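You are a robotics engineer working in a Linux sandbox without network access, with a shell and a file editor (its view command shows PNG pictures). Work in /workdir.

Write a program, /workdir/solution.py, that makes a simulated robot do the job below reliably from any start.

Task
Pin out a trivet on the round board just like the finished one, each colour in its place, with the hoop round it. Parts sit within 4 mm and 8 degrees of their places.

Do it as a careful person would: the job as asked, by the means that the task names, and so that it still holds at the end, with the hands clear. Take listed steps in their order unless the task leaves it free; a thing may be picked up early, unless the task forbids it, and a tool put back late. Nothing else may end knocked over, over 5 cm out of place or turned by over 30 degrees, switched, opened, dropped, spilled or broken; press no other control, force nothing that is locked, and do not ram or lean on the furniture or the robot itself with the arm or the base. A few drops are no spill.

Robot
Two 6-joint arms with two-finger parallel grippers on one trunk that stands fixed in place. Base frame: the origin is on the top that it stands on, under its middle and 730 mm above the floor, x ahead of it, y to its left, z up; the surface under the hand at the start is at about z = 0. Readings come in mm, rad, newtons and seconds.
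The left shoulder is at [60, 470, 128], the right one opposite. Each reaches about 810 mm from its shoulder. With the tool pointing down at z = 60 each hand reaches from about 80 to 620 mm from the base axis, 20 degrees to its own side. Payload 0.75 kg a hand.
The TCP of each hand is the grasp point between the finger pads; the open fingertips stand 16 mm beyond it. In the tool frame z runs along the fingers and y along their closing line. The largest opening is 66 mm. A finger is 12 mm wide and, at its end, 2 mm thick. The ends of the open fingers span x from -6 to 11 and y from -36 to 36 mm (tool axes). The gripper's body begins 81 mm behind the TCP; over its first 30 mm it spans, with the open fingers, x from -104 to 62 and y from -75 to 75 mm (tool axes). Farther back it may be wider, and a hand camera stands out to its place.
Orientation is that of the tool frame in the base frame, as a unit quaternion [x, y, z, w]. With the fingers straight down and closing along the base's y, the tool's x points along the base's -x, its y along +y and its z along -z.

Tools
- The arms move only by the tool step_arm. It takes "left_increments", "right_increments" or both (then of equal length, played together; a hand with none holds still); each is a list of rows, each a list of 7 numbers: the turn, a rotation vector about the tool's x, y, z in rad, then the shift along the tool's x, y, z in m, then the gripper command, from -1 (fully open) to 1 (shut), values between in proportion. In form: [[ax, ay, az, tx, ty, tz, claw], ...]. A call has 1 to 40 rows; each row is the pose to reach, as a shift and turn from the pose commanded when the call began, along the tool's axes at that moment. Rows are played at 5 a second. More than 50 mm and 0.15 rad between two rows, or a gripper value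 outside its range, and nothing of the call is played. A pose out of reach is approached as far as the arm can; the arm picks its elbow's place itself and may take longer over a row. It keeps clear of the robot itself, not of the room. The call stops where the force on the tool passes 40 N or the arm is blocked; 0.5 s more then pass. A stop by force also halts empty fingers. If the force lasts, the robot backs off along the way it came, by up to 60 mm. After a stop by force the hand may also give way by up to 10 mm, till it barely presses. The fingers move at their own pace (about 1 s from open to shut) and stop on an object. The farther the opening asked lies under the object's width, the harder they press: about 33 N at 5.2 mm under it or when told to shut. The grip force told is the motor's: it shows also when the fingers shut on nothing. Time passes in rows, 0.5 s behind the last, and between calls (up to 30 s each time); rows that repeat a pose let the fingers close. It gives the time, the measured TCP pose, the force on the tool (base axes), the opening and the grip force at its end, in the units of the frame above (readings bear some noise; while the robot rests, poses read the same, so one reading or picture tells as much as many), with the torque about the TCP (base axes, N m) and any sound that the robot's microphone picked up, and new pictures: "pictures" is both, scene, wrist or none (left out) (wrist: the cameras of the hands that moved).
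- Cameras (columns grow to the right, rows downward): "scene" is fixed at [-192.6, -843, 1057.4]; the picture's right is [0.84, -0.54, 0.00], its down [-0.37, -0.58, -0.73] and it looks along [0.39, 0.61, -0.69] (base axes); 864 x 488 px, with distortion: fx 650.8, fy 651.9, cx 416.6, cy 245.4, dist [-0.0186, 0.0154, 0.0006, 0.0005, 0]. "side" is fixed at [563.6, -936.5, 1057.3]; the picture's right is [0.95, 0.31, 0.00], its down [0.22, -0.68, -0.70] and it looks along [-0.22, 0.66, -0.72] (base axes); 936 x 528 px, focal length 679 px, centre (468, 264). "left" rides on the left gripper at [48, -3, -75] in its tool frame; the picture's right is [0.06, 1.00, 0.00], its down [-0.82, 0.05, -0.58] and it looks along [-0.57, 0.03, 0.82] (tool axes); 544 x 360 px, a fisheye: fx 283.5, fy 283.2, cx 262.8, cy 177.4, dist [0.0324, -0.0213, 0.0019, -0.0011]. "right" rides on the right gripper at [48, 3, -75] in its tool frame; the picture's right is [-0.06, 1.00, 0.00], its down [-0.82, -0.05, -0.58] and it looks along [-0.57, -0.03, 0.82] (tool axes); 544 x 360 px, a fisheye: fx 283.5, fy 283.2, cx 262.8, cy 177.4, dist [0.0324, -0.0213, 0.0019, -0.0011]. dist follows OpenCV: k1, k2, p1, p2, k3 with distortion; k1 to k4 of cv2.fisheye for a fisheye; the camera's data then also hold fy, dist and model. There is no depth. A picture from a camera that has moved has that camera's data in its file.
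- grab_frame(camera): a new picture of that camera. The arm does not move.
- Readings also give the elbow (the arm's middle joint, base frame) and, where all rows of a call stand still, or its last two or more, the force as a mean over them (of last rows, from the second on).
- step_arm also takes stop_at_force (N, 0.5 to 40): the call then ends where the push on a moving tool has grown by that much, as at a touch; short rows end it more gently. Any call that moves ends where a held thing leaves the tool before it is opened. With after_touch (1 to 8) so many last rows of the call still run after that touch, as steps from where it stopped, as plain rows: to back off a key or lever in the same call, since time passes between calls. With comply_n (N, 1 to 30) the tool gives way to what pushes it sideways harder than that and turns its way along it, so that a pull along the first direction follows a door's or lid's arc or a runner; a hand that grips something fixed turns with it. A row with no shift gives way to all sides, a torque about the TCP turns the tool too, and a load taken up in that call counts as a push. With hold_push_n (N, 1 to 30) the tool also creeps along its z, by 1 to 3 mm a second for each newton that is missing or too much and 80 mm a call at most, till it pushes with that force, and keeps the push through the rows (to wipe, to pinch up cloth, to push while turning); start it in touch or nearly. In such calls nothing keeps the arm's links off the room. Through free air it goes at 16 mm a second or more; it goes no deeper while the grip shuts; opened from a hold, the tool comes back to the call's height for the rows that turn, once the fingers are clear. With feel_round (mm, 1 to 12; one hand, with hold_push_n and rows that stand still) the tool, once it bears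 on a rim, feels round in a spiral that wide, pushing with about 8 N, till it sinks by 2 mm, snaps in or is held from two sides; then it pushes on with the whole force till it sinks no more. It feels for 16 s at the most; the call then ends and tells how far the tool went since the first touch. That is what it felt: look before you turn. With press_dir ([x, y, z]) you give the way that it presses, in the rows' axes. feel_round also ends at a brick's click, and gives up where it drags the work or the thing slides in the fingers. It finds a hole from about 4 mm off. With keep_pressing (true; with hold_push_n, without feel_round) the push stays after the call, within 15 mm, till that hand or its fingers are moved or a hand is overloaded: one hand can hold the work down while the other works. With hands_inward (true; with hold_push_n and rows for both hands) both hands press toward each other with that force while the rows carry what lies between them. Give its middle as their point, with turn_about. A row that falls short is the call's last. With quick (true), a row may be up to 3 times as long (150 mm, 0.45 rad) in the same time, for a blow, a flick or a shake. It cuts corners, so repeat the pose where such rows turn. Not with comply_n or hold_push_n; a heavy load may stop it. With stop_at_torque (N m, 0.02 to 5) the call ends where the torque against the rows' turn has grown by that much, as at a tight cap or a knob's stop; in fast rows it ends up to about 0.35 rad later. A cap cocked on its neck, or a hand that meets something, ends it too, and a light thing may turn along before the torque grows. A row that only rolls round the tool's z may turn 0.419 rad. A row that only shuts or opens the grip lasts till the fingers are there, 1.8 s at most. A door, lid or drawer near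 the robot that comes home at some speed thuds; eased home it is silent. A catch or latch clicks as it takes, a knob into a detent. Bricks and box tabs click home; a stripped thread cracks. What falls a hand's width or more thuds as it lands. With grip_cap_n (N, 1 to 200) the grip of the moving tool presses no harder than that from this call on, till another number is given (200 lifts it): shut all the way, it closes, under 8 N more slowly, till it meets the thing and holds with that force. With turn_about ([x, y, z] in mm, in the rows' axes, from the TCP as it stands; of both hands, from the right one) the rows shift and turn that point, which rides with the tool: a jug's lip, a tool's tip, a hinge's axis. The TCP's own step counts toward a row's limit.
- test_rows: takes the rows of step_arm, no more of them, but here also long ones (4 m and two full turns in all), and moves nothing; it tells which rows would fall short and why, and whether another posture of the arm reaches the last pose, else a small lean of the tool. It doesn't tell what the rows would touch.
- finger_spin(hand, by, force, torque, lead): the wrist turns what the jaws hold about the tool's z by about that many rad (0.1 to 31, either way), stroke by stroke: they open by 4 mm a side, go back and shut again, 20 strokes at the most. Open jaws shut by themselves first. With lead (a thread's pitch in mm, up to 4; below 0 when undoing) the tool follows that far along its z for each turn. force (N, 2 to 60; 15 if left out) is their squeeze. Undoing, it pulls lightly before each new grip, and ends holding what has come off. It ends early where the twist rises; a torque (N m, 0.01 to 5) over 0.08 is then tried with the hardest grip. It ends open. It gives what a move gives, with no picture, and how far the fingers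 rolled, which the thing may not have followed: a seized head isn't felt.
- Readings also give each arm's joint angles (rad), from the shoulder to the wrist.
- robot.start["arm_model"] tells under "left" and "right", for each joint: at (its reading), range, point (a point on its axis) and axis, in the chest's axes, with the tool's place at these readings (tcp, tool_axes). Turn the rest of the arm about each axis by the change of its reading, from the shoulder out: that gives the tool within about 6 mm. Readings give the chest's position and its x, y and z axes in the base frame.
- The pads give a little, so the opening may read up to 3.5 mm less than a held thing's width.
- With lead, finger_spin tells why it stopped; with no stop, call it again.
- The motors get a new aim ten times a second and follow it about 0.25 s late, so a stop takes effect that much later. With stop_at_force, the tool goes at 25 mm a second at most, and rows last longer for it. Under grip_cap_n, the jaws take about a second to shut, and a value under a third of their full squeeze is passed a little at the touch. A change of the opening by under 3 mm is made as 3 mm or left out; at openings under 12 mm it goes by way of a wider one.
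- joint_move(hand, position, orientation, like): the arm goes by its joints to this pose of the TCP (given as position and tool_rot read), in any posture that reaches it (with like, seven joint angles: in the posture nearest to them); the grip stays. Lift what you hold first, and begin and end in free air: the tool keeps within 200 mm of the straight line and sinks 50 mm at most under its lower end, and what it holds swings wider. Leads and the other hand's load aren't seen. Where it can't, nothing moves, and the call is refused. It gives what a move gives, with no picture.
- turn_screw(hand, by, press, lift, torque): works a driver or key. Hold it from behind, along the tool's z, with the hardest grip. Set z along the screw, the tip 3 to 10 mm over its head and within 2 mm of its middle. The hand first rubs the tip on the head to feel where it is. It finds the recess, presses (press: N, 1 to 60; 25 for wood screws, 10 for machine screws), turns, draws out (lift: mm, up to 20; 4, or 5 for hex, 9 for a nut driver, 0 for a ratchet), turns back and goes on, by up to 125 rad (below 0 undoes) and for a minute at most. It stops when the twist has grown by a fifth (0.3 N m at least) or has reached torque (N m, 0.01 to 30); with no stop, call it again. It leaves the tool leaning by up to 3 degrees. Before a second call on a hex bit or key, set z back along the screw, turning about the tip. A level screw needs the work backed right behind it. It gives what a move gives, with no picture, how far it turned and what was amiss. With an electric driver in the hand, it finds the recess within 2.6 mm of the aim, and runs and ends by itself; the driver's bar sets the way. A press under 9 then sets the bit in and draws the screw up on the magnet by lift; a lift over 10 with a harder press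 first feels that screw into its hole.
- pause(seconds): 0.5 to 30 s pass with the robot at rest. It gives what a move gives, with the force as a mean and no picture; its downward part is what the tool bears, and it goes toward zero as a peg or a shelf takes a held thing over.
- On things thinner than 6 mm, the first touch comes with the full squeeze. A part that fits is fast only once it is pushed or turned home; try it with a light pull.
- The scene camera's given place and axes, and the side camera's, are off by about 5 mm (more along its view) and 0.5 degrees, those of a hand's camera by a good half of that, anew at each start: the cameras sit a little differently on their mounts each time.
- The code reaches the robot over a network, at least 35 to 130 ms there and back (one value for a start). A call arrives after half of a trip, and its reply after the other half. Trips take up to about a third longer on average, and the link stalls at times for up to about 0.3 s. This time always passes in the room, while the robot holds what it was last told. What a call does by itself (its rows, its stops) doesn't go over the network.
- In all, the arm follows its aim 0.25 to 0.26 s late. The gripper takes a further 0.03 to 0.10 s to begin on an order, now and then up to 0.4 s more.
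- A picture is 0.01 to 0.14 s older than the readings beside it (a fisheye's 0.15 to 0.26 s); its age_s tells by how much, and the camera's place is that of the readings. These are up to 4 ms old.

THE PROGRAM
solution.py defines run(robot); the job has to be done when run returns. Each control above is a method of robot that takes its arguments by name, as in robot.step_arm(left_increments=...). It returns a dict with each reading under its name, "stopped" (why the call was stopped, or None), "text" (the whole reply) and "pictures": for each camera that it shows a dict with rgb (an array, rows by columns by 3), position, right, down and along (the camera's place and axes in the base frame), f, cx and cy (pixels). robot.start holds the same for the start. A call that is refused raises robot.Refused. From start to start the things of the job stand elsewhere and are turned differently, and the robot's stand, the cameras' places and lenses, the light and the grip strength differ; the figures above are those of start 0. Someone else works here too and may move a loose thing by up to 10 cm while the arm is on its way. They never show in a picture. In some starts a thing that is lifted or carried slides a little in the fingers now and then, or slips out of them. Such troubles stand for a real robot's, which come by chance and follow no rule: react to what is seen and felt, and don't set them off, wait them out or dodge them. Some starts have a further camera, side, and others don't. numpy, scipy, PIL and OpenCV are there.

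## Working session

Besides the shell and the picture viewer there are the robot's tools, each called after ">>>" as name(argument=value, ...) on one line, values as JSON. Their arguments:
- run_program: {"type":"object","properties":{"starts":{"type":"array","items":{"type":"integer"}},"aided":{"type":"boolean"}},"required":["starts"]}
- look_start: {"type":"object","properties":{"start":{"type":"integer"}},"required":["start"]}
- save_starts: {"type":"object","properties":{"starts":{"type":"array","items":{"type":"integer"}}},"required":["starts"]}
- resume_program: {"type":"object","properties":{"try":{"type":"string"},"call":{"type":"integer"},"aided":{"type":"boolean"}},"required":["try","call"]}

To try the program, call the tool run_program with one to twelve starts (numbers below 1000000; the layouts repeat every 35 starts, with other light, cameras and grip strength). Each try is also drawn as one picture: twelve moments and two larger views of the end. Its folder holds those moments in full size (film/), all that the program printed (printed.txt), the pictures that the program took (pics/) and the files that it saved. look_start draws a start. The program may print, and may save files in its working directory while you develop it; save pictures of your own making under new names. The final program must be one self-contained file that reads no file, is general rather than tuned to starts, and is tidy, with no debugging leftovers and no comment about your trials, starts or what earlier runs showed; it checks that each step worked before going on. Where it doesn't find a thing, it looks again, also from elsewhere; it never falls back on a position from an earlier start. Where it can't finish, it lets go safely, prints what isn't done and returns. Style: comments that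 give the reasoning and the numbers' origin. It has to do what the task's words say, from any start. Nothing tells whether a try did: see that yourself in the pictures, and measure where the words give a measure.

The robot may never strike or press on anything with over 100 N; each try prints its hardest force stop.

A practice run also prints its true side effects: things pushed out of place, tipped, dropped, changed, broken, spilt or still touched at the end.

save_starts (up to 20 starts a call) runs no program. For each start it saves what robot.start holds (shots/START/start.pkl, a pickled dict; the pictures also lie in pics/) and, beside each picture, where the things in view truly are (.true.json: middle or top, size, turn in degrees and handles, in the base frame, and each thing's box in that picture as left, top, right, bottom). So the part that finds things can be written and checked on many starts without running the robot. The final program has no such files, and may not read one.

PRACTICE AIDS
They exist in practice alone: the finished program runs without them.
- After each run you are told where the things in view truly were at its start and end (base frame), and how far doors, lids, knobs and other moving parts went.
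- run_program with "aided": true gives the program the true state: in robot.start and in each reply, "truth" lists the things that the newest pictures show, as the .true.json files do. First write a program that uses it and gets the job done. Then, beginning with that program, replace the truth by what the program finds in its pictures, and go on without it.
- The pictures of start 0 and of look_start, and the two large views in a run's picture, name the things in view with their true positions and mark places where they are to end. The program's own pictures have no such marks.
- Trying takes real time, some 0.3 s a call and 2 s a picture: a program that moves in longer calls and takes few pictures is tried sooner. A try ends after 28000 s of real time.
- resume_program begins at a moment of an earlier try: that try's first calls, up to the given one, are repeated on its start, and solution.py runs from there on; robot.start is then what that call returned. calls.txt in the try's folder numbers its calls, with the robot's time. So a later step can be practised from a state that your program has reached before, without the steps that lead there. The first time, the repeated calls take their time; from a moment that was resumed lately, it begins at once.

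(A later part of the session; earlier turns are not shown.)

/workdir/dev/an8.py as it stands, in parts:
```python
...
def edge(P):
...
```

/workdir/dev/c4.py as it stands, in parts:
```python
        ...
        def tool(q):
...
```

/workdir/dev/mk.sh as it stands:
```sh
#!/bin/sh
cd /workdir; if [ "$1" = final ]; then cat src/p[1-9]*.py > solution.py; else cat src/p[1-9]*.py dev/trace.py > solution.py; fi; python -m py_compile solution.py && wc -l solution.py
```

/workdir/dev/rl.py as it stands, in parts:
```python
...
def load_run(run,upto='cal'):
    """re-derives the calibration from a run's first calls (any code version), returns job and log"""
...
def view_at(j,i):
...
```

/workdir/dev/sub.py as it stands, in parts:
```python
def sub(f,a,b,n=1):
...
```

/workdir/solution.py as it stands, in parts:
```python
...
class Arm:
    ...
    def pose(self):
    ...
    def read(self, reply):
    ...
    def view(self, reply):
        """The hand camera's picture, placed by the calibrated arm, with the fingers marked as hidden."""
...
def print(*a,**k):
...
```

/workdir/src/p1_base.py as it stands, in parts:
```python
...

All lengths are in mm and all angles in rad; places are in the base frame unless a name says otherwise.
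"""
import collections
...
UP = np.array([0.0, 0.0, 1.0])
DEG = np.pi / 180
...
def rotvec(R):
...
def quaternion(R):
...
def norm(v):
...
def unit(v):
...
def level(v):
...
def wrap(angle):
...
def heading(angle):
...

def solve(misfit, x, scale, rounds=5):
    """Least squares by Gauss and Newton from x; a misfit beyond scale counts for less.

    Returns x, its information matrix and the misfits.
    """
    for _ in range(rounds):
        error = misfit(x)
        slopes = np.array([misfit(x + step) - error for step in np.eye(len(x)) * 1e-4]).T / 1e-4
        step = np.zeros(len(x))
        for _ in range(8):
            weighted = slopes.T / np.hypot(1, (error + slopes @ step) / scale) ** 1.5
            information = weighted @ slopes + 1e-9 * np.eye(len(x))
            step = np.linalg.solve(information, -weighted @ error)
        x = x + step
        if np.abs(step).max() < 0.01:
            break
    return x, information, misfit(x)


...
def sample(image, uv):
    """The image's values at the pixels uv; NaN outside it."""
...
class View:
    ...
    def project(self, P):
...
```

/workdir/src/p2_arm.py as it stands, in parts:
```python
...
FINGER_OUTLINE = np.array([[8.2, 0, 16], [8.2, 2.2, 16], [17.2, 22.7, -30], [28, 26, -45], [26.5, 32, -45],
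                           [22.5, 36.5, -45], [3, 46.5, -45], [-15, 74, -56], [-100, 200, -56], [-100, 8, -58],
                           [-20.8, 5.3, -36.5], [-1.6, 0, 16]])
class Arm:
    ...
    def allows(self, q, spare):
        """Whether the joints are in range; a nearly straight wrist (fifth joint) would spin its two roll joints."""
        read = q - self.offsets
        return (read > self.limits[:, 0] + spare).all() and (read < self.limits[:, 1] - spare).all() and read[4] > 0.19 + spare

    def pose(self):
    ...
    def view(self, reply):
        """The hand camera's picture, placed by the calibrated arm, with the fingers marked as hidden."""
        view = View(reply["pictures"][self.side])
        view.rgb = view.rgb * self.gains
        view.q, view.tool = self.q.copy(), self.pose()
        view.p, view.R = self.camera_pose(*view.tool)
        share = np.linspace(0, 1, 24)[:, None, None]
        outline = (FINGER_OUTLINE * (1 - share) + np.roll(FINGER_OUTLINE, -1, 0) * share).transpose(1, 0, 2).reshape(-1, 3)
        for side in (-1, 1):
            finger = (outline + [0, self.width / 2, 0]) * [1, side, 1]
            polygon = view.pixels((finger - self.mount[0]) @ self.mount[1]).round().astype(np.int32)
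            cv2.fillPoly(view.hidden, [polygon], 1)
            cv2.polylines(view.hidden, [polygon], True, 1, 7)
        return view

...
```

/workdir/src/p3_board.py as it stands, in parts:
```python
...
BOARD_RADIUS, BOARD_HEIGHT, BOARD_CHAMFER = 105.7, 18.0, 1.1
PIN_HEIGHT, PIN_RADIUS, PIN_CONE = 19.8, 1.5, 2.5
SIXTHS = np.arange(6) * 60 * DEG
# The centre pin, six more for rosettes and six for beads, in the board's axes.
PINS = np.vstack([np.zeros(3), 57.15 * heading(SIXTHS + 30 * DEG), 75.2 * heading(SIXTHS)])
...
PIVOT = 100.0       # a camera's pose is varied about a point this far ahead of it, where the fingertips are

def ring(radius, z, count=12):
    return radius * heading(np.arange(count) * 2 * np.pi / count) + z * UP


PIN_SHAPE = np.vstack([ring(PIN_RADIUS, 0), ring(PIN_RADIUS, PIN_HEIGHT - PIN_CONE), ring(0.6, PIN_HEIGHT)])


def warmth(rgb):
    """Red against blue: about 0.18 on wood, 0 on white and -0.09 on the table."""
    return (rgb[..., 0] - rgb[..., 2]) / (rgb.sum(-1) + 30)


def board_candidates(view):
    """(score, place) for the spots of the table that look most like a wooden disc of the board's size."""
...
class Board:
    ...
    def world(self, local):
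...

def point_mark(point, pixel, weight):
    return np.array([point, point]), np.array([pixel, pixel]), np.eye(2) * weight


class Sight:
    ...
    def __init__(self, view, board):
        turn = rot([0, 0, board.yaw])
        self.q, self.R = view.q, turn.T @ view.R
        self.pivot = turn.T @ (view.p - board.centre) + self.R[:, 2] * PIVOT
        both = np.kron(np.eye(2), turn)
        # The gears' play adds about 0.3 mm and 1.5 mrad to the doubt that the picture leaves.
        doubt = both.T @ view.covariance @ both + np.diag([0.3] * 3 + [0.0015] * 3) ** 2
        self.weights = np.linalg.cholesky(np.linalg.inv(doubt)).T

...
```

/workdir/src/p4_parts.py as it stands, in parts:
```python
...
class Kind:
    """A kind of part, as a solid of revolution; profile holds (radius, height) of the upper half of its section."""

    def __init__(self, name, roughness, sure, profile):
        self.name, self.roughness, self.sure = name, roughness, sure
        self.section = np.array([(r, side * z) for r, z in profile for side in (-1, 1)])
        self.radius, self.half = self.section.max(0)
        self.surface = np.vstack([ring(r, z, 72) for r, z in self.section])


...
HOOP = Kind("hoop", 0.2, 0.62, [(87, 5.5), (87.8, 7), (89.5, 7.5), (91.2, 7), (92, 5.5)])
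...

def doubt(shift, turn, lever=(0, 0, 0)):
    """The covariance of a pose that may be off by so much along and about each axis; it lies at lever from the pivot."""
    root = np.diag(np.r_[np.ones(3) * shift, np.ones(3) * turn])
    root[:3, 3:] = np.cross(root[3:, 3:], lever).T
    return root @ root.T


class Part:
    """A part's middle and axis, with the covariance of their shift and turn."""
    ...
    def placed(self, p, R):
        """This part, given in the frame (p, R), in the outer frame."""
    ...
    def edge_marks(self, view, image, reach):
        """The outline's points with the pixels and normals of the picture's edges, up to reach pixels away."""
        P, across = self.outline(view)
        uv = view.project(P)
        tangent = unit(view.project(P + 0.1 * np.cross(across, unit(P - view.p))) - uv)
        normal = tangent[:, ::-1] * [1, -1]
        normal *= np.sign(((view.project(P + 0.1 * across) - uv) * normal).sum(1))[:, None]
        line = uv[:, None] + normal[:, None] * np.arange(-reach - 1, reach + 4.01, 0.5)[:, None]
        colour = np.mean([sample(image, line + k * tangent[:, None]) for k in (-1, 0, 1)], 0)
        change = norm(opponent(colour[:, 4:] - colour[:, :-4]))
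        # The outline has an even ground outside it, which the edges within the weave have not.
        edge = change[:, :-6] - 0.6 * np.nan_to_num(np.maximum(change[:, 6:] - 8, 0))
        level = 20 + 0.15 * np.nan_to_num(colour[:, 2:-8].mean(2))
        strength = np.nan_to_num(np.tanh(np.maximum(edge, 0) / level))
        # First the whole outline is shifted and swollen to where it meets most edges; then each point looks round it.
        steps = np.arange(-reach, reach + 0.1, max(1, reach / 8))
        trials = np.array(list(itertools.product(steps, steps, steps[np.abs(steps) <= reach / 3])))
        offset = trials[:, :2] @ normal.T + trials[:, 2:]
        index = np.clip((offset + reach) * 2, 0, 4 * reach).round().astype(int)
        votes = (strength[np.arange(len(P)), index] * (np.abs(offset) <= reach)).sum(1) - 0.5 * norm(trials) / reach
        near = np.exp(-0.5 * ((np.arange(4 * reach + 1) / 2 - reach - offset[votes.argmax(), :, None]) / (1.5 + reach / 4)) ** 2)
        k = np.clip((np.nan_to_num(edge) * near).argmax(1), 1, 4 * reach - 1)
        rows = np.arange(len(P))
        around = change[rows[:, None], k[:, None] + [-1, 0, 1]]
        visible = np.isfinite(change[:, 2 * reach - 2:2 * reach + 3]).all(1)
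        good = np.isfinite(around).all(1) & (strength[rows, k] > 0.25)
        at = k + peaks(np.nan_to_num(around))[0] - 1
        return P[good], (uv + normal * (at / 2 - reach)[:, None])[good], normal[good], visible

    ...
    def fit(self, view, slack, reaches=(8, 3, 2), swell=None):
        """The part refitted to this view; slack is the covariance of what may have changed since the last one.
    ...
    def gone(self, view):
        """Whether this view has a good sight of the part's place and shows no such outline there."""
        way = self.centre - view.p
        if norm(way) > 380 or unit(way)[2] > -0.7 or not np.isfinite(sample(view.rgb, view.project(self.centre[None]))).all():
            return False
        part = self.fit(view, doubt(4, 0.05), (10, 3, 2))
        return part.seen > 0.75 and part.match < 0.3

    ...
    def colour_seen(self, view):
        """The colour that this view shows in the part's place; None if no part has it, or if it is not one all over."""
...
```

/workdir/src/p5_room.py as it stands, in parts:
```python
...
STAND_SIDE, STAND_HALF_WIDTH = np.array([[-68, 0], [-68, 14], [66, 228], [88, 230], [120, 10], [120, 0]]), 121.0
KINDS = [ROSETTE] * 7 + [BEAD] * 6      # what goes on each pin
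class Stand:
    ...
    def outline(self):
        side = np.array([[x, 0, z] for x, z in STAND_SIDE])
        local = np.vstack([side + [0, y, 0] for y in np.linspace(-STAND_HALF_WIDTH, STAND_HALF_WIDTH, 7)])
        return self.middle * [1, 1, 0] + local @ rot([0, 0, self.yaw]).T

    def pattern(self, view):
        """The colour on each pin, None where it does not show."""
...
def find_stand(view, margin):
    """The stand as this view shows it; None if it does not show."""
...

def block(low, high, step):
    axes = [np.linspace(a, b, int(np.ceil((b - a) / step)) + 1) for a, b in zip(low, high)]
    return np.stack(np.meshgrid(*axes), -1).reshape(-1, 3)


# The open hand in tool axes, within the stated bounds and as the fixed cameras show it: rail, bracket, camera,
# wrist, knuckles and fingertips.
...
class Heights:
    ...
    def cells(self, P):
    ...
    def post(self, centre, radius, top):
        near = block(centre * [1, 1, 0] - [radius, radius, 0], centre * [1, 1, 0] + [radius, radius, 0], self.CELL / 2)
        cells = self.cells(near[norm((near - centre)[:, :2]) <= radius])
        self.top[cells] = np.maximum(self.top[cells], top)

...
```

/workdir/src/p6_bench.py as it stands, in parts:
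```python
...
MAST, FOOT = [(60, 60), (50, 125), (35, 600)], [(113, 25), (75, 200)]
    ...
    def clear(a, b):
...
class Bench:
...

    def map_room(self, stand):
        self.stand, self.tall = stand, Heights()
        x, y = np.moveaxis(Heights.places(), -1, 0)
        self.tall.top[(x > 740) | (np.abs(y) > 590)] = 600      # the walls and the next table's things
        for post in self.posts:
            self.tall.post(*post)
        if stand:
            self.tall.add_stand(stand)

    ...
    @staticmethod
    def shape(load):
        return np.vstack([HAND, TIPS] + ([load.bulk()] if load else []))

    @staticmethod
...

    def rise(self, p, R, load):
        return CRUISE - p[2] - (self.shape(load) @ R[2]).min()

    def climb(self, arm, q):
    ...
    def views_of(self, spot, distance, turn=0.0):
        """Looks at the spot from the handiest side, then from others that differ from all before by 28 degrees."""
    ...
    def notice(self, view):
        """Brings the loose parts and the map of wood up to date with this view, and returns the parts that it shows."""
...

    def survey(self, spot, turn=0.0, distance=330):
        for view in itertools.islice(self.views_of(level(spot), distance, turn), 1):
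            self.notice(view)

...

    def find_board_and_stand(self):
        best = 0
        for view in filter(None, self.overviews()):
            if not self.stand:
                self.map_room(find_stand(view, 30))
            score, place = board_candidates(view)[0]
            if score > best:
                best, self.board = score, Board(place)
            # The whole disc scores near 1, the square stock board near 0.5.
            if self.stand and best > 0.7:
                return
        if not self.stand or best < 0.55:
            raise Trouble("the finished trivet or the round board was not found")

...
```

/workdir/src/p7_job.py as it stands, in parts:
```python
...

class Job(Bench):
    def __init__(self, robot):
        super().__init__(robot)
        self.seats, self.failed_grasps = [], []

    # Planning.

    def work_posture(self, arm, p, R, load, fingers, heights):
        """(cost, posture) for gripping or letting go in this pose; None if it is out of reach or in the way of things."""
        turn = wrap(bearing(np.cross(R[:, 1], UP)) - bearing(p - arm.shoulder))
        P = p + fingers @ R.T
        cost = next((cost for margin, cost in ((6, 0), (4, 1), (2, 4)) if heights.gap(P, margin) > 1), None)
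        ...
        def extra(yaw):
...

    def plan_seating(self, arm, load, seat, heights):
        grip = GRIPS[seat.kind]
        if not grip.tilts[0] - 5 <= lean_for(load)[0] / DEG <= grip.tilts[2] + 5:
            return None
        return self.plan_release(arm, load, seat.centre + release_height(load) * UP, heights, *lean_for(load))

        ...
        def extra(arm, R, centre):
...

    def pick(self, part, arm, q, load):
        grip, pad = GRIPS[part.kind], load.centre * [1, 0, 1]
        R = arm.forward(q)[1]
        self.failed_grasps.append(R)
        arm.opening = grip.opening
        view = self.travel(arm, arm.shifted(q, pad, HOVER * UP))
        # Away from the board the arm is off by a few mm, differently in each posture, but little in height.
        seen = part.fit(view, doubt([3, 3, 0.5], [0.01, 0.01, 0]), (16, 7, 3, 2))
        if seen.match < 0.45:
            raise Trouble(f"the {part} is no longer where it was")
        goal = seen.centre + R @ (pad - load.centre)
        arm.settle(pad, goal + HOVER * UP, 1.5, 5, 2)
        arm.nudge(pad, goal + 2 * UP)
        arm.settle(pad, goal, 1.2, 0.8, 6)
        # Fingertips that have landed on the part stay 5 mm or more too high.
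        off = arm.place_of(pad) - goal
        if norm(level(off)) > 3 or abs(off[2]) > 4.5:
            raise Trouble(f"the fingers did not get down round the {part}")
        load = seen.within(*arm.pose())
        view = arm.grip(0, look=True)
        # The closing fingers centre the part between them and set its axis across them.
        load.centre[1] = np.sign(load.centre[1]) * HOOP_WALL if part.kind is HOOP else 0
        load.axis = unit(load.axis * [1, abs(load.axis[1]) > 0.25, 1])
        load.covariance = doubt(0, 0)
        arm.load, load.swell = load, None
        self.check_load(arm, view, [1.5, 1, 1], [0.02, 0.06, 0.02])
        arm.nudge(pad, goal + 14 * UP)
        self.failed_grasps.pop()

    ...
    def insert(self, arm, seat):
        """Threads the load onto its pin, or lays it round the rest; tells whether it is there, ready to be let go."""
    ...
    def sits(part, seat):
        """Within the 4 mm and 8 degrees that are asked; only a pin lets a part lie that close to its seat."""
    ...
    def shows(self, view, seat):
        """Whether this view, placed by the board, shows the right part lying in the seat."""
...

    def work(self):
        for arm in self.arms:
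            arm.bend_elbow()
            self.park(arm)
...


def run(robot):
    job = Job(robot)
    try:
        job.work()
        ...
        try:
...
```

```bash
cd /workdir; cat > /tmp/e.py <<'E'
exec(open('/workdir/dev/sub.py').read())
sub('src/p1_base.py','''All lengths are in mm and all angles in rad; places are in the base frame unless a name says otherwise.
''','''The trivet is seven rosettes and six beads, each on a pin of the board. The steps are:
1. Find the round board and the stand with the finished trivet in the fixed cameras' pictures.
2. Calibrate each arm on the empty board, as the motors' readings are too far off to thread a pin.
3. Read the colour on each pin of the finished trivet, and look the table over for the loose parts.
4. For each seat: measure its part from two sides, pick it up, measure it again in the fingers, lower it onto its
   pin with the board in view, let go, and look whether it sits. The hoop goes on last in the same way.
5. Look the whole board over, deal again with whatever does not sit, and move both hands clear.

All lengths are in mm and all angles in rad; places are in the base frame unless a name says otherwise.
''')
sub('src/p4_parts.py','''        level = 20 + 0.15 * np.nan_to_num(colour[:, 2:-8].mean(2))
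        strength = np.nan_to_num(np.tanh(np.maximum(edge, 0) / level))''','''        plain = 20 + 0.15 * np.nan_to_num(colour[:, 2:-8].mean(2))      # a change of this much is plainly an edge
        strength = np.nan_to_num(np.tanh(np.maximum(edge, 0) / plain))''')
sub('src/p3_board.py','''        doubt = both.T @ view.covariance @ both + np.diag([0.3] * 3 + [0.0015] * 3) ** 2
        self.weights = np.linalg.cholesky(np.linalg.inv(doubt)).T''','''        covariance = both.T @ view.covariance @ both + doubt(0.3, 0.0015)
        self.weights = np.linalg.cholesky(np.linalg.inv(covariance)).T''')
# geometry helpers together
D='''def doubt(shift, turn, lever=(0, 0, 0)):
    """The covariance of a pose that may be off by so much along and about each axis; it lies at lever from the pivot."""
    root = np.diag(np.r_[np.ones(3) * shift, np.ones(3) * turn])
    root[:3, 3:] = np.cross(root[3:, 3:], lever).T
    return root @ root.T


'''
sub('src/p4_parts.py',D,'')
sub('src/p3_board.py','''def ring(radius, z, count=12):
    return radius * heading(np.arange(count) * 2 * np.pi / count) + z * UP


PIN_SHAPE = np.vstack([ring(PIN_RADIUS, 0), ring(PIN_RADIUS, PIN_HEIGHT - PIN_CONE), ring(0.6, PIN_HEIGHT)])


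''','')
sub('src/p3_board.py','''SIXTHS = np.arange(6) * 60 * DEG
''','''PIN_SHAPE = np.vstack([ring(PIN_RADIUS, 0), ring(PIN_RADIUS, PIN_HEIGHT - PIN_CONE), ring(0.6, PIN_HEIGHT)])
SIXTHS = np.arange(6) * 60 * DEG
''')
sub('src/p5_room.py','''def block(low, high, step):
    axes = [np.linspace(a, b, int(np.ceil((b - a) / step)) + 1) for a, b in zip(low, high)]
    return np.stack(np.meshgrid(*axes), -1).reshape(-1, 3)


''','')
sub('src/p1_base.py','''def solve(misfit, x, scale, rounds=5):
''','''def ring(radius, z, count=12):
    """Points spread evenly on a level circle round the z axis."""
    return radius * heading(np.arange(count) * 2 * np.pi / count) + z * UP


def block(low, high, step):
    """Points that fill the box between two corners, at most step apart."""
    axes = [np.linspace(a, b, int(np.ceil((b - a) / step)) + 1) for a, b in zip(low, high)]
    return np.stack(np.meshgrid(*axes), -1).reshape(-1, 3)


'''+D+'''def solve(misfit, x, scale, rounds=5):
''')
sub('src/p5_room.py','return self.middle * [1, 1, 0] + local','return level(self.middle) + local')
sub('src/p5_room.py','block(centre * [1, 1, 0] - [radius, radius, 0], centre * [1, 1, 0] + [radius, radius, 0], self.CELL / 2)','block(level(centre) - [radius, radius, 0], level(centre) + [radius, radius, 0], self.CELL / 2)')
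sub('src/p4_parts.py','''    """A kind of part, as a solid of revolution; profile holds (radius, height) of the upper half of its section."""
''','''    """A kind of part, as a solid of revolution.

    profile holds (radius, height) of the upper half of its section. An outline that lies on the picture's edges
    for the share sure of its length is beyond doubt.
    """
''')
sub('src/p3_board.py','''def point_mark(point, pixel, weight):
''','''def point_mark(point, pixel, weight):
    """A point seen at a pixel, as two marks like those of an edge: one along the rows and one along the columns."""
''')
sub('src/p6_bench.py','''    def shape(load):
''','''    def shape(load):
        """Points of the hand and its load, in tool axes."""
''')
sub('src/p6_bench.py','''    def rise(self, p, R, load):
''','''    def rise(self, p, R, load):
        """How far the hand and its load are under cruising height in this pose."""
''')
sub('src/p6_bench.py','''    def map_room(self, stand):
''','''    def map_room(self, stand):
        """Draws the map of tall things anew, with the stand where it is now known to be."""
''')
sub('src/p6_bench.py','''    def survey(self, spot, turn=0.0, distance=330):
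''','''    def survey(self, spot, turn=0.0, distance=330):
        """Takes one look at the table round this spot, from turn degrees off the handiest side."""
''')
sub('src/p6_bench.py','''    def find_board_and_stand(self):
''','''    def find_board_and_stand(self):
        """Goes through the overviews until both have shown clearly."""
''')
sub('src/p7_job.py','''class Job(Bench):
    def __init__''','''class Job(Bench):
    """Planning, handling and checking. A seat is a Part in the place where it belongs."""

    def __init__''')
sub('src/p7_job.py','''    def plan_seating(self, arm, load, seat, heights):
''','''    def plan_seating(self, arm, load, seat, heights):
        """(cost, posture) that holds the load upright over its seat; None if this hold does not allow that."""
''')
sub('src/p7_job.py','''    def pick(self, part, arm, q, load):
''','''    def pick(self, part, arm, q, load):
        """Takes the part in the posture q and lifts it; a grasp counts as failed until it has got that far."""
''')
sub('src/p7_job.py','''    def work(self):
''','''    def work(self):
        """Takes stock, then fills the seats in rounds; a later round takes up what an earlier one left or upset."""
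''')
sub('src/p7_job.py','''def run(robot):
''','''def run(robot):
    """Does the job, moves the empty hands clear however it went, and prints what is left undone."""
''')
E
python /tmp/e.py; dev/mk.sh final; python -m pyflakes solution.py 2>&1 | head; awk 'length>130' solution.py | wc -l; awk 'length>120' solution.py | wc -l; python - <<'E'
import ast,re,collections
s=open('/workdir/solution.py').read(); t=ast.parse(s)
words=collections.Counter([n.id for n in ast.walk(t) if isinstance(n,ast.Name) and isinstance(n.ctx,ast.Load)]+[n.attr for n in ast.walk(t) if isinstance(n,ast.Attribute) and isinstance(n.ctx,ast.Load)])
for n in ast.walk(t):
    if isinstance(n,(ast.FunctionDef,ast.ClassDef)) and not words[n.name] and not n.name.startswith('__'): print('unused',n.name)
    if isinstance(n,ast.Attribute) and isinstance(n.ctx,ast.Store) and not words[n.attr]: print('attr',n.attr)
    if isinstance(n,ast.Name) and isinstance(n.ctx,ast.Store) and not words[n.id] and n.id!='_': print('name',n.id)
G={n.name for n in t.body if isinstance(n,(ast.FunctionDef,ast.ClassDef))}
for f in ast.walk(t):
    if isinstance(f,ast.FunctionDef):
        st={n.id for n in ast.walk(f) if isinstance(n,ast.Name) and isinstance(n.ctx,ast.Store)}|{a.arg for a in f.args.args}
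        ld={n.id for n in ast.walk(f) if isinstance(n,ast.Name) and isinstance(n.ctx,ast.Load)}
        if st&G: print('shadow',f.name,st&G)
        if st-ld-{'_','self'}: print('local unused',f.name,st-ld-{'_','self'})
E
grep -n -B3 -A3 '^PIVOT' solution.py; grep -n -A4 'keeping clear' solution.py
```

```text
2006 solution.py
python3.13: No module named pyflakes
3
32
unused run
515-# The centre pin, six more for rosettes and six for beads, in the board's axes.
516-PINS = np.vstack([np.zeros(3), 57.15 * heading(SIXTHS + 30 * DEG), 75.2 * heading(SIXTHS)])
517-SCREWS = 99.6 * heading(SIXTHS) + 0.7 * UP
518:PIVOT = 100.0       # a camera's pose is varied about a point this far ahead of it, where the fingertips are
519-
520-
521-def warmth(rgb):
1123:# ---------------------------------------------------------------- keeping clear
1124-
1125-# The open hand in tool axes, within the stated bounds and as the fixed cameras show it: rail, bracket, camera,
1126-# wrist, knuckles and fingertips.
1127-HAND = np.vstack([block((-24, -76, -111), (24, 76, -78), 16), block((-106, -26, -140), (-24, 26, -81), 16),
```

```bash
cd /workdir; awk 'length>120 {print FILENAME":"FNR": "$0}' src/p*.py
```

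```text
src/p1_base.py:103:     """The covariance of a pose that may be off by so much along and about each axis; it lies at lever from the pivot."""
src/p2_arm.py:90:         q[5] = wrap(q[5] + np.arctan2(roll[1, 0] - roll[0, 1], roll[0, 0] + roll[1, 1]) * (self.axes[5] @ self.tool[:, 2]))
src/p2_arm.py:97:         return (read > self.limits[:, 0] + spare).all() and (read < self.limits[:, 1] - spare).all() and read[4] > 0.19 + spare
src/p2_arm.py:122:         outline = (FINGER_OUTLINE * (1 - share) + np.roll(FINGER_OUTLINE, -1, 0) * share).transpose(1, 0, 2).reshape(-1, 3)
src/p2_arm.py:164:             reply = self.robot.joint_move(hand=self.side, position=list(map(float, p - self.shift)), orientation=quaternion(R),
src/p2_arm.py:261:         first = self.aim + direction * np.maximum(0, direction * (self.q + np.where(direction > 0, high, low) - self.aim))
src/p3_board.py:28:     inside, outside = (r < BOARD_RADIUS - 6) * (0.3 + r / BOARD_RADIUS), (r > BOARD_RADIUS + 6) & (r < BOARD_RADIUS + 28)
src/p3_board.py:174:         return self.weights @ np.r_[turn @ (p + R[:, 2] * PIVOT - board.centre) - self.pivot, rotvec(turn @ R @ self.R.T)]
src/p4_parts.py:61:         """Whether the two lie across each other by over 4 mm, as seen from above; seated parts are 1 mm or more apart."""
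src/p4_parts.py:116:         near = np.exp(-0.5 * ((np.arange(4 * reach + 1) / 2 - reach - offset[votes.argmax(), :, None]) / (1.5 + reach / 4)) ** 2)
src/p4_parts.py:126:         """The mouth of a bead's bore with the pixel and contrast of the dark spot that matches it; None if none shows."""
src/p4_parts.py:209:         if norm(way) > 380 or unit(way)[2] > -0.7 or not np.isfinite(sample(view.rgb, view.project(self.centre[None]))).all():
src/p4_parts.py:216:         gain = self.covariance[:, rows] @ np.linalg.inv(self.covariance[np.ix_(rows, rows)] + np.diag(np.square(sigmas)))
src/p4_parts.py:237:         # Red is the first to be overexposed, at a level of its own in each picture; all that is as bright counts as white.
src/p4_parts.py:274:     # Two samples on is the next stripe: lightness changes by 0.2 to 1.2 there, on cream by 0.1 even under a shadow's edge.
src/p5_room.py:25:         return [Part(kind, None, self.middle + self.R @ (pin + UP * (kind.half - HOOP.half)), self.R[:, 2]).colour_seen(view)
src/p5_room.py:115:         self.top = np.maximum(self.top, np.where(np.abs(y) < STAND_HALF_WIDTH + stand.margin, top, -1).astype(np.float32))
src/p6_bench.py:47:         self.posts = [(np.zeros(3), *post) for post in MAST] + [(level(arm.shoulder), *post) for arm in self.arms for post in FOOT]
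src/p6_bench.py:189:             return ((yaw - turn) / 70) ** 2 + (tilt / 22) ** 2 + 0.6 * arm.parked + ((norm(spot - arm.shoulder) - 350) / 250) ** 2
src/p6_bench.py:231:         self.loose = [old for old in self.loose if not (any(old.near(new, view) for new in found) or old.gone(view))] + found
src/p6_bench.py:262:                 if best.match > hint.kind.sure - 0.22 * bool(colours) and 2 * colours.count(hint.colour) >= len(colours):
src/p6_bench.py:329:                 board.centre = min((place for _, place in board_candidates(view)), key=lambda place: norm(place - board.centre))
src/p6_bench.py:340:         """The colour on each pin of the finished trivet, by the votes of views from its front; a lead of two is enough."""
src/p7_job.py:44:     """Of options (cost, ...), the one for which cost + extra(...)[0] is least: (that sum, the rest of what extra gave)."""
src/p7_job.py:65:         """(cost, posture) for gripping or letting go in this pose; None if it is out of reach or in the way of things."""
src/p7_job.py:102:         """The arm, its posture and the load's pose in the hand; if it can be, so that the part can go straight to its seat."""
src/p7_job.py:184:         # A wide search can catch on other edges, so it has to do clearly better than one that stays close to an earlier fit.
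src/p7_job.py:264:         """Lowers the load onto a bare spot of the table that both this arm and the one nearest to its seat reach well."""
src/p7_job.py:272:         cost += 0.2 * norm(spots - seat.centre) + 2 * np.maximum(170 - norm(spots), 0) - np.minimum(space[heights.cells(spots)], 45)
src/p7_job.py:411:                 for view in itertools.islice(self.views_of(seat.centre, 250 if seat.kind is HOOP else 175), 2 * inserted):
src/p7_job.py:429:         self.seats = [Part(kind, colour, pin + kind.half * UP) for kind, colour, pin in zip(KINDS, colours, self.board.world(PINS))]
src/p7_job.py:461:         print("Not done: " + ", ".join(missing) + "." if missing else "The trivet is pinned out, with the hoop round it.")
```

```bash
cd /workdir; cat > /tmp/e.py <<'E'
exec(open('/workdir/dev/sub.py').read())
sub('src/p1_base.py','"""The covariance of a pose that may be off by so much along and about each axis; it lies at lever from the pivot."""','"""The covariance of a pose, at lever from its pivot, that may be off by so much along and about each axis."""')
sub('src/p2_arm.py','''        q[5] = wrap(q[5] + np.arctan2(roll[1, 0] - roll[0, 1], roll[0, 0] + roll[1, 1]) * (self.axes[5] @ self.tool[:, 2]))
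''','''        turn = np.arctan2(roll[1, 0] - roll[0, 1], roll[0, 0] + roll[1, 1])
        q[5] = wrap(q[5] + turn * (self.axes[5] @ self.tool[:, 2]))
''')
sub('src/p2_arm.py','''        read = q - self.offsets
        return (read > self.limits[:, 0] + spare).all() and (read < self.limits[:, 1] - spare).all() and read[4] > 0.19 + spare
''','''        read, (low, high) = q - self.offsets, self.limits.T
        return (read > low + spare).all() and (read < high - spare).all() and read[4] > 0.19 + spare
''')
sub('src/p2_arm.py','''        share = np.linspace(0, 1, 24)[:, None, None]
        outline = (FINGER_OUTLINE * (1 - share) + np.roll(FINGER_OUTLINE, -1, 0) * share).transpose(1, 0, 2).reshape(-1, 3)
''','''        outline = np.linspace(FINGER_OUTLINE, np.roll(FINGER_OUTLINE, -1, 0), 24, axis=1).reshape(-1, 3)
''')
sub('src/p2_arm.py','''position=list(map(float, p - self.shift)), orientation=quaternion(R),
                                          like=list(map(float, np.insert(self.aim, 2, 0))))''','''position=(p - self.shift).tolist(), orientation=quaternion(R),
                                          like=np.insert(self.aim, 2, 0).tolist())''')
sub('src/p2_arm.py','''        first = self.aim + direction * np.maximum(0, direction * (self.q + np.where(direction > 0, high, low) - self.aim))
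''','''        taut = self.q + np.where(direction > 0, high, low)
        first = self.aim + direction * np.maximum(0, direction * (taut - self.aim))
''')
sub('src/p3_board.py','''    inside, outside = (r < BOARD_RADIUS - 6) * (0.3 + r / BOARD_RADIUS), (r > BOARD_RADIUS + 6) & (r < BOARD_RADIUS + 28)
''','''    inside = (r < BOARD_RADIUS - 6) * (0.3 + r / BOARD_RADIUS)
    outside = (r > BOARD_RADIUS + 6) & (r < BOARD_RADIUS + 28)
''')
sub('src/p3_board.py','''        return self.weights @ np.r_[turn @ (p + R[:, 2] * PIVOT - board.centre) - self.pivot, rotvec(turn @ R @ self.R.T)]
''','''        pivot = turn @ (p + R[:, 2] * PIVOT - board.centre)
        return self.weights @ np.r_[pivot - self.pivot, rotvec(turn @ R @ self.R.T)]
''')
sub('src/p4_parts.py','"""Whether the two lie across each other by over 4 mm, as seen from above; seated parts are 1 mm or more apart."""','"""Whether the two overlap by over 4 mm, as seen from above; seated parts are 1 mm or more apart."""')
sub('src/p4_parts.py','''        near = np.exp(-0.5 * ((np.arange(4 * reach + 1) / 2 - reach - offset[votes.argmax(), :, None]) / (1.5 + reach / 4)) ** 2)
''','''        away = np.arange(4 * reach + 1) / 2 - reach - offset[votes.argmax(), :, None]
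        near = np.exp(-0.5 * (away / (1.5 + reach / 4)) ** 2)
''')
sub('src/p4_parts.py','''"""The mouth of a bead's bore with the pixel and contrast of the dark spot that matches it; None if none shows."""''','''"""The mouth of a bead's bore, with the pixel and contrast of the dark spot there; None if none shows."""''')
sub('src/p4_parts.py','''        way = self.centre - view.p
        if norm(way) > 380 or unit(way)[2] > -0.7 or not np.isfinite(sample(view.rgb, view.project(self.centre[None]))).all():
''','''        way, in_picture = self.centre - view.p, np.isfinite(sample(view.rgb, view.project(self.centre[None]))).all()
        if norm(way) > 380 or unit(way)[2] > -0.7 or not in_picture:
''')
sub('src/p4_parts.py','''        gain = self.covariance[:, rows] @ np.linalg.inv(self.covariance[np.ix_(rows, rows)] + np.diag(np.square(sigmas)))
''','''        spread = self.covariance[np.ix_(rows, rows)] + np.diag(np.square(sigmas))
        gain = self.covariance[:, rows] @ np.linalg.inv(spread)
''')
sub('src/p4_parts.py','# Red is the first to be overexposed, at a level of its own in each picture; all that is as bright counts as white.','# Red is the first to be overexposed, at a level that differs between pictures; all as bright counts as white.')
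sub('src/p4_parts.py',"# Two samples on is the next stripe: lightness changes by 0.2 to 1.2 there, on cream by 0.1 even under a shadow's edge.","# Two samples on is the next stripe: lightness changes by 0.2 to 1.2 there, on cream by 0.1 even in half shade.")
sub('src/p5_room.py','''        return [Part(kind, None, self.middle + self.R @ (pin + UP * (kind.half - HOOP.half)), self.R[:, 2]).colour_seen(view)
                for kind, pin in zip(KINDS, PINS)]
''','''        parts = [Part(kind, None, pin + UP * (kind.half - HOOP.half)) for kind, pin in zip(KINDS, PINS)]
        return [part.placed(self.middle, self.R).colour_seen(view) for part in parts]
''')
sub('src/p5_room.py','''        self.top = np.maximum(self.top, np.where(np.abs(y) < STAND_HALF_WIDTH + stand.margin, top, -1).astype(np.float32))
''','''        top[np.abs(y) >= STAND_HALF_WIDTH + stand.margin] = -1
        self.top = np.maximum(self.top, top.astype(np.float32))
''')
sub('src/p6_bench.py','''        self.posts = [(np.zeros(3), *post) for post in MAST] + [(level(arm.shoulder), *post) for arm in self.arms for post in FOOT]
''','''        self.posts = [(np.zeros(3), *post) for post in MAST]
        self.posts += [(level(arm.shoulder), *post) for arm in self.arms for post in FOOT]
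''')
sub('src/p6_bench.py','''            return ((yaw - turn) / 70) ** 2 + (tilt / 22) ** 2 + 0.6 * arm.parked + ((norm(spot - arm.shoulder) - 350) / 250) ** 2
''','''            stretch = norm(spot - arm.shoulder) - 350
            return ((yaw - turn) / 70) ** 2 + (tilt / 22) ** 2 + (stretch / 250) ** 2 + 0.6 * arm.parked
''')
sub('src/p6_bench.py','''        self.loose = [old for old in self.loose if not (any(old.near(new, view) for new in found) or old.gone(view))] + found
''','''        self.loose = [old for old in self.loose if not (any(old.near(new, view) for new in found) or old.gone(view))]
        self.loose += found
''')
sub('src/p6_bench.py','''                if best.match > hint.kind.sure - 0.22 * bool(colours) and 2 * colours.count(hint.colour) >= len(colours):
''','''                needed = hint.kind.sure - 0.22 * bool(colours)
                if best.match > needed and 2 * colours.count(hint.colour) >= len(colours):
''')
sub('src/p6_bench.py','''                board.centre = min((place for _, place in board_candidates(view)), key=lambda place: norm(place - board.centre))
''','''                places = [place for _, place in board_candidates(view)]
                board.centre = min(places, key=lambda place: norm(place - board.centre))
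''')
sub('src/p6_bench.py','"""The colour on each pin of the finished trivet, by the votes of views from its front; a lead of two is enough."""','"""The colour on each pin of the finished trivet, voted on by views from its front; a lead of two will do."""')
sub('src/p7_job.py','''    """Of options (cost, ...), the one for which cost + extra(...)[0] is least: (that sum, the rest of what extra gave)."""
''','''    """Of options (cost, ...), the one with the least cost + extra(...)[0].

    Returns that sum with the rest of what extra gave, or None if extra refuses them all.
    """
''')
sub('src/p7_job.py','"""(cost, posture) for gripping or letting go in this pose; None if it is out of reach or in the way of things."""','"""(cost, posture) for gripping or letting go in this pose; None if it is out of reach or blocked."""')
sub('src/p7_job.py','''"""The arm, its posture and the load's pose in the hand; if it can be, so that the part can go straight to its seat."""''','''"""The arm, its posture, the load's pose in the hand, and whether that hold takes it straight to its seat."""''')
sub('src/p7_job.py','# A wide search can catch on other edges, so it has to do clearly better than one that stays close to an earlier fit.','# A wide search can catch on other edges, so it has to do clearly better than one close to an earlier fit.')
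sub('src/p7_job.py','"""Lowers the load onto a bare spot of the table that both this arm and the one nearest to its seat reach well."""','"""Lowers the load onto a bare spot of the table that this arm and the one nearest to its seat reach well."""')
sub('src/p7_job.py','''        cost += 0.2 * norm(spots - seat.centre) + 2 * np.maximum(170 - norm(spots), 0) - np.minimum(space[heights.cells(spots)], 45)
''','''        cost += 0.2 * norm(spots - seat.centre) + 2 * np.maximum(170 - norm(spots), 0)
        cost -= np.minimum(space[heights.cells(spots)], 45)
''')
sub('src/p7_job.py','''                for view in itertools.islice(self.views_of(seat.centre, 250 if seat.kind is HOOP else 175), 2 * inserted):
''','''                views = self.views_of(seat.centre, 250 if seat.kind is HOOP else 175)
                for view in itertools.islice(views, 2 if inserted else 0):
''')
sub('src/p7_job.py','''        self.seats = [Part(kind, colour, pin + kind.half * UP) for kind, colour, pin in zip(KINDS, colours, self.board.world(PINS))]
''','''        self.seats = [Part(kind, colour, pin + kind.half * UP)
                      for kind, colour, pin in zip(KINDS, colours, self.board.world(PINS))]
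''')
sub('src/p7_job.py','''    else:
        print("Not done: " + ", ".join(missing) + "." if missing else "The trivet is pinned out, with the hoop round it.")''','''    elif missing:
        print("Not done: " + ", ".join(missing) + ".")
    else:
        print("The trivet is pinned out, with the hoop round it.")''')
E
python /tmp/e.py; dev/mk.sh;  awk 'length>120 {print FILENAME":"FNR": "$0}' src/p*.py; cat > /tmp/a.py <<'E'
exec(open('/workdir/dev/rl.py').read())
share = np.linspace(0, 1, 24)[:, None, None]
print(np.abs((FINGER_OUTLINE * (1 - share) + np.roll(FINGER_OUTLINE, -1, 0) * share).transpose(1, 0, 2).reshape(-1, 3)-np.linspace(FINGER_OUTLINE, np.roll(FINGER_OUTLINE, -1, 0), 24, axis=1).reshape(-1, 3)).max())
j=load_run('020_start1019')
for i in range(20,26):
    if j.log[i][2].get('pictures'):
        v=view_at(j,i); s=find_stand(v,8)
        print(i, s and s.pattern(v), [str(p) for p in j.notice(v)])
E
python /tmp/a.py; python dev/plan_test.py 3 2>&1 | tail -5
```

```text
2091 solution.py
5.684341886080802e-14
20 None []
21 ['striped', 'black', 'cream', 'red', 'black', 'cream', 'red', 'cream', 'green', 'cream', 'green', 'cream', 'green'] ['cream rosette']
22 ['striped', 'black', 'cream', 'red', 'black', 'cream', 'red', 'cream', 'green', 'cream', 'green', 'cream', 'green'] []
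23 None ['striped hoop']
24 None ['cream bead', 'striped hoop']
3 280 [7, 6] 37 15 l6 l6 l6 l6 l6 l6 l6 l6 l-0 l-0 r-0 r-6 r-0 r-0 sg 107 rows 2052 13s 
```

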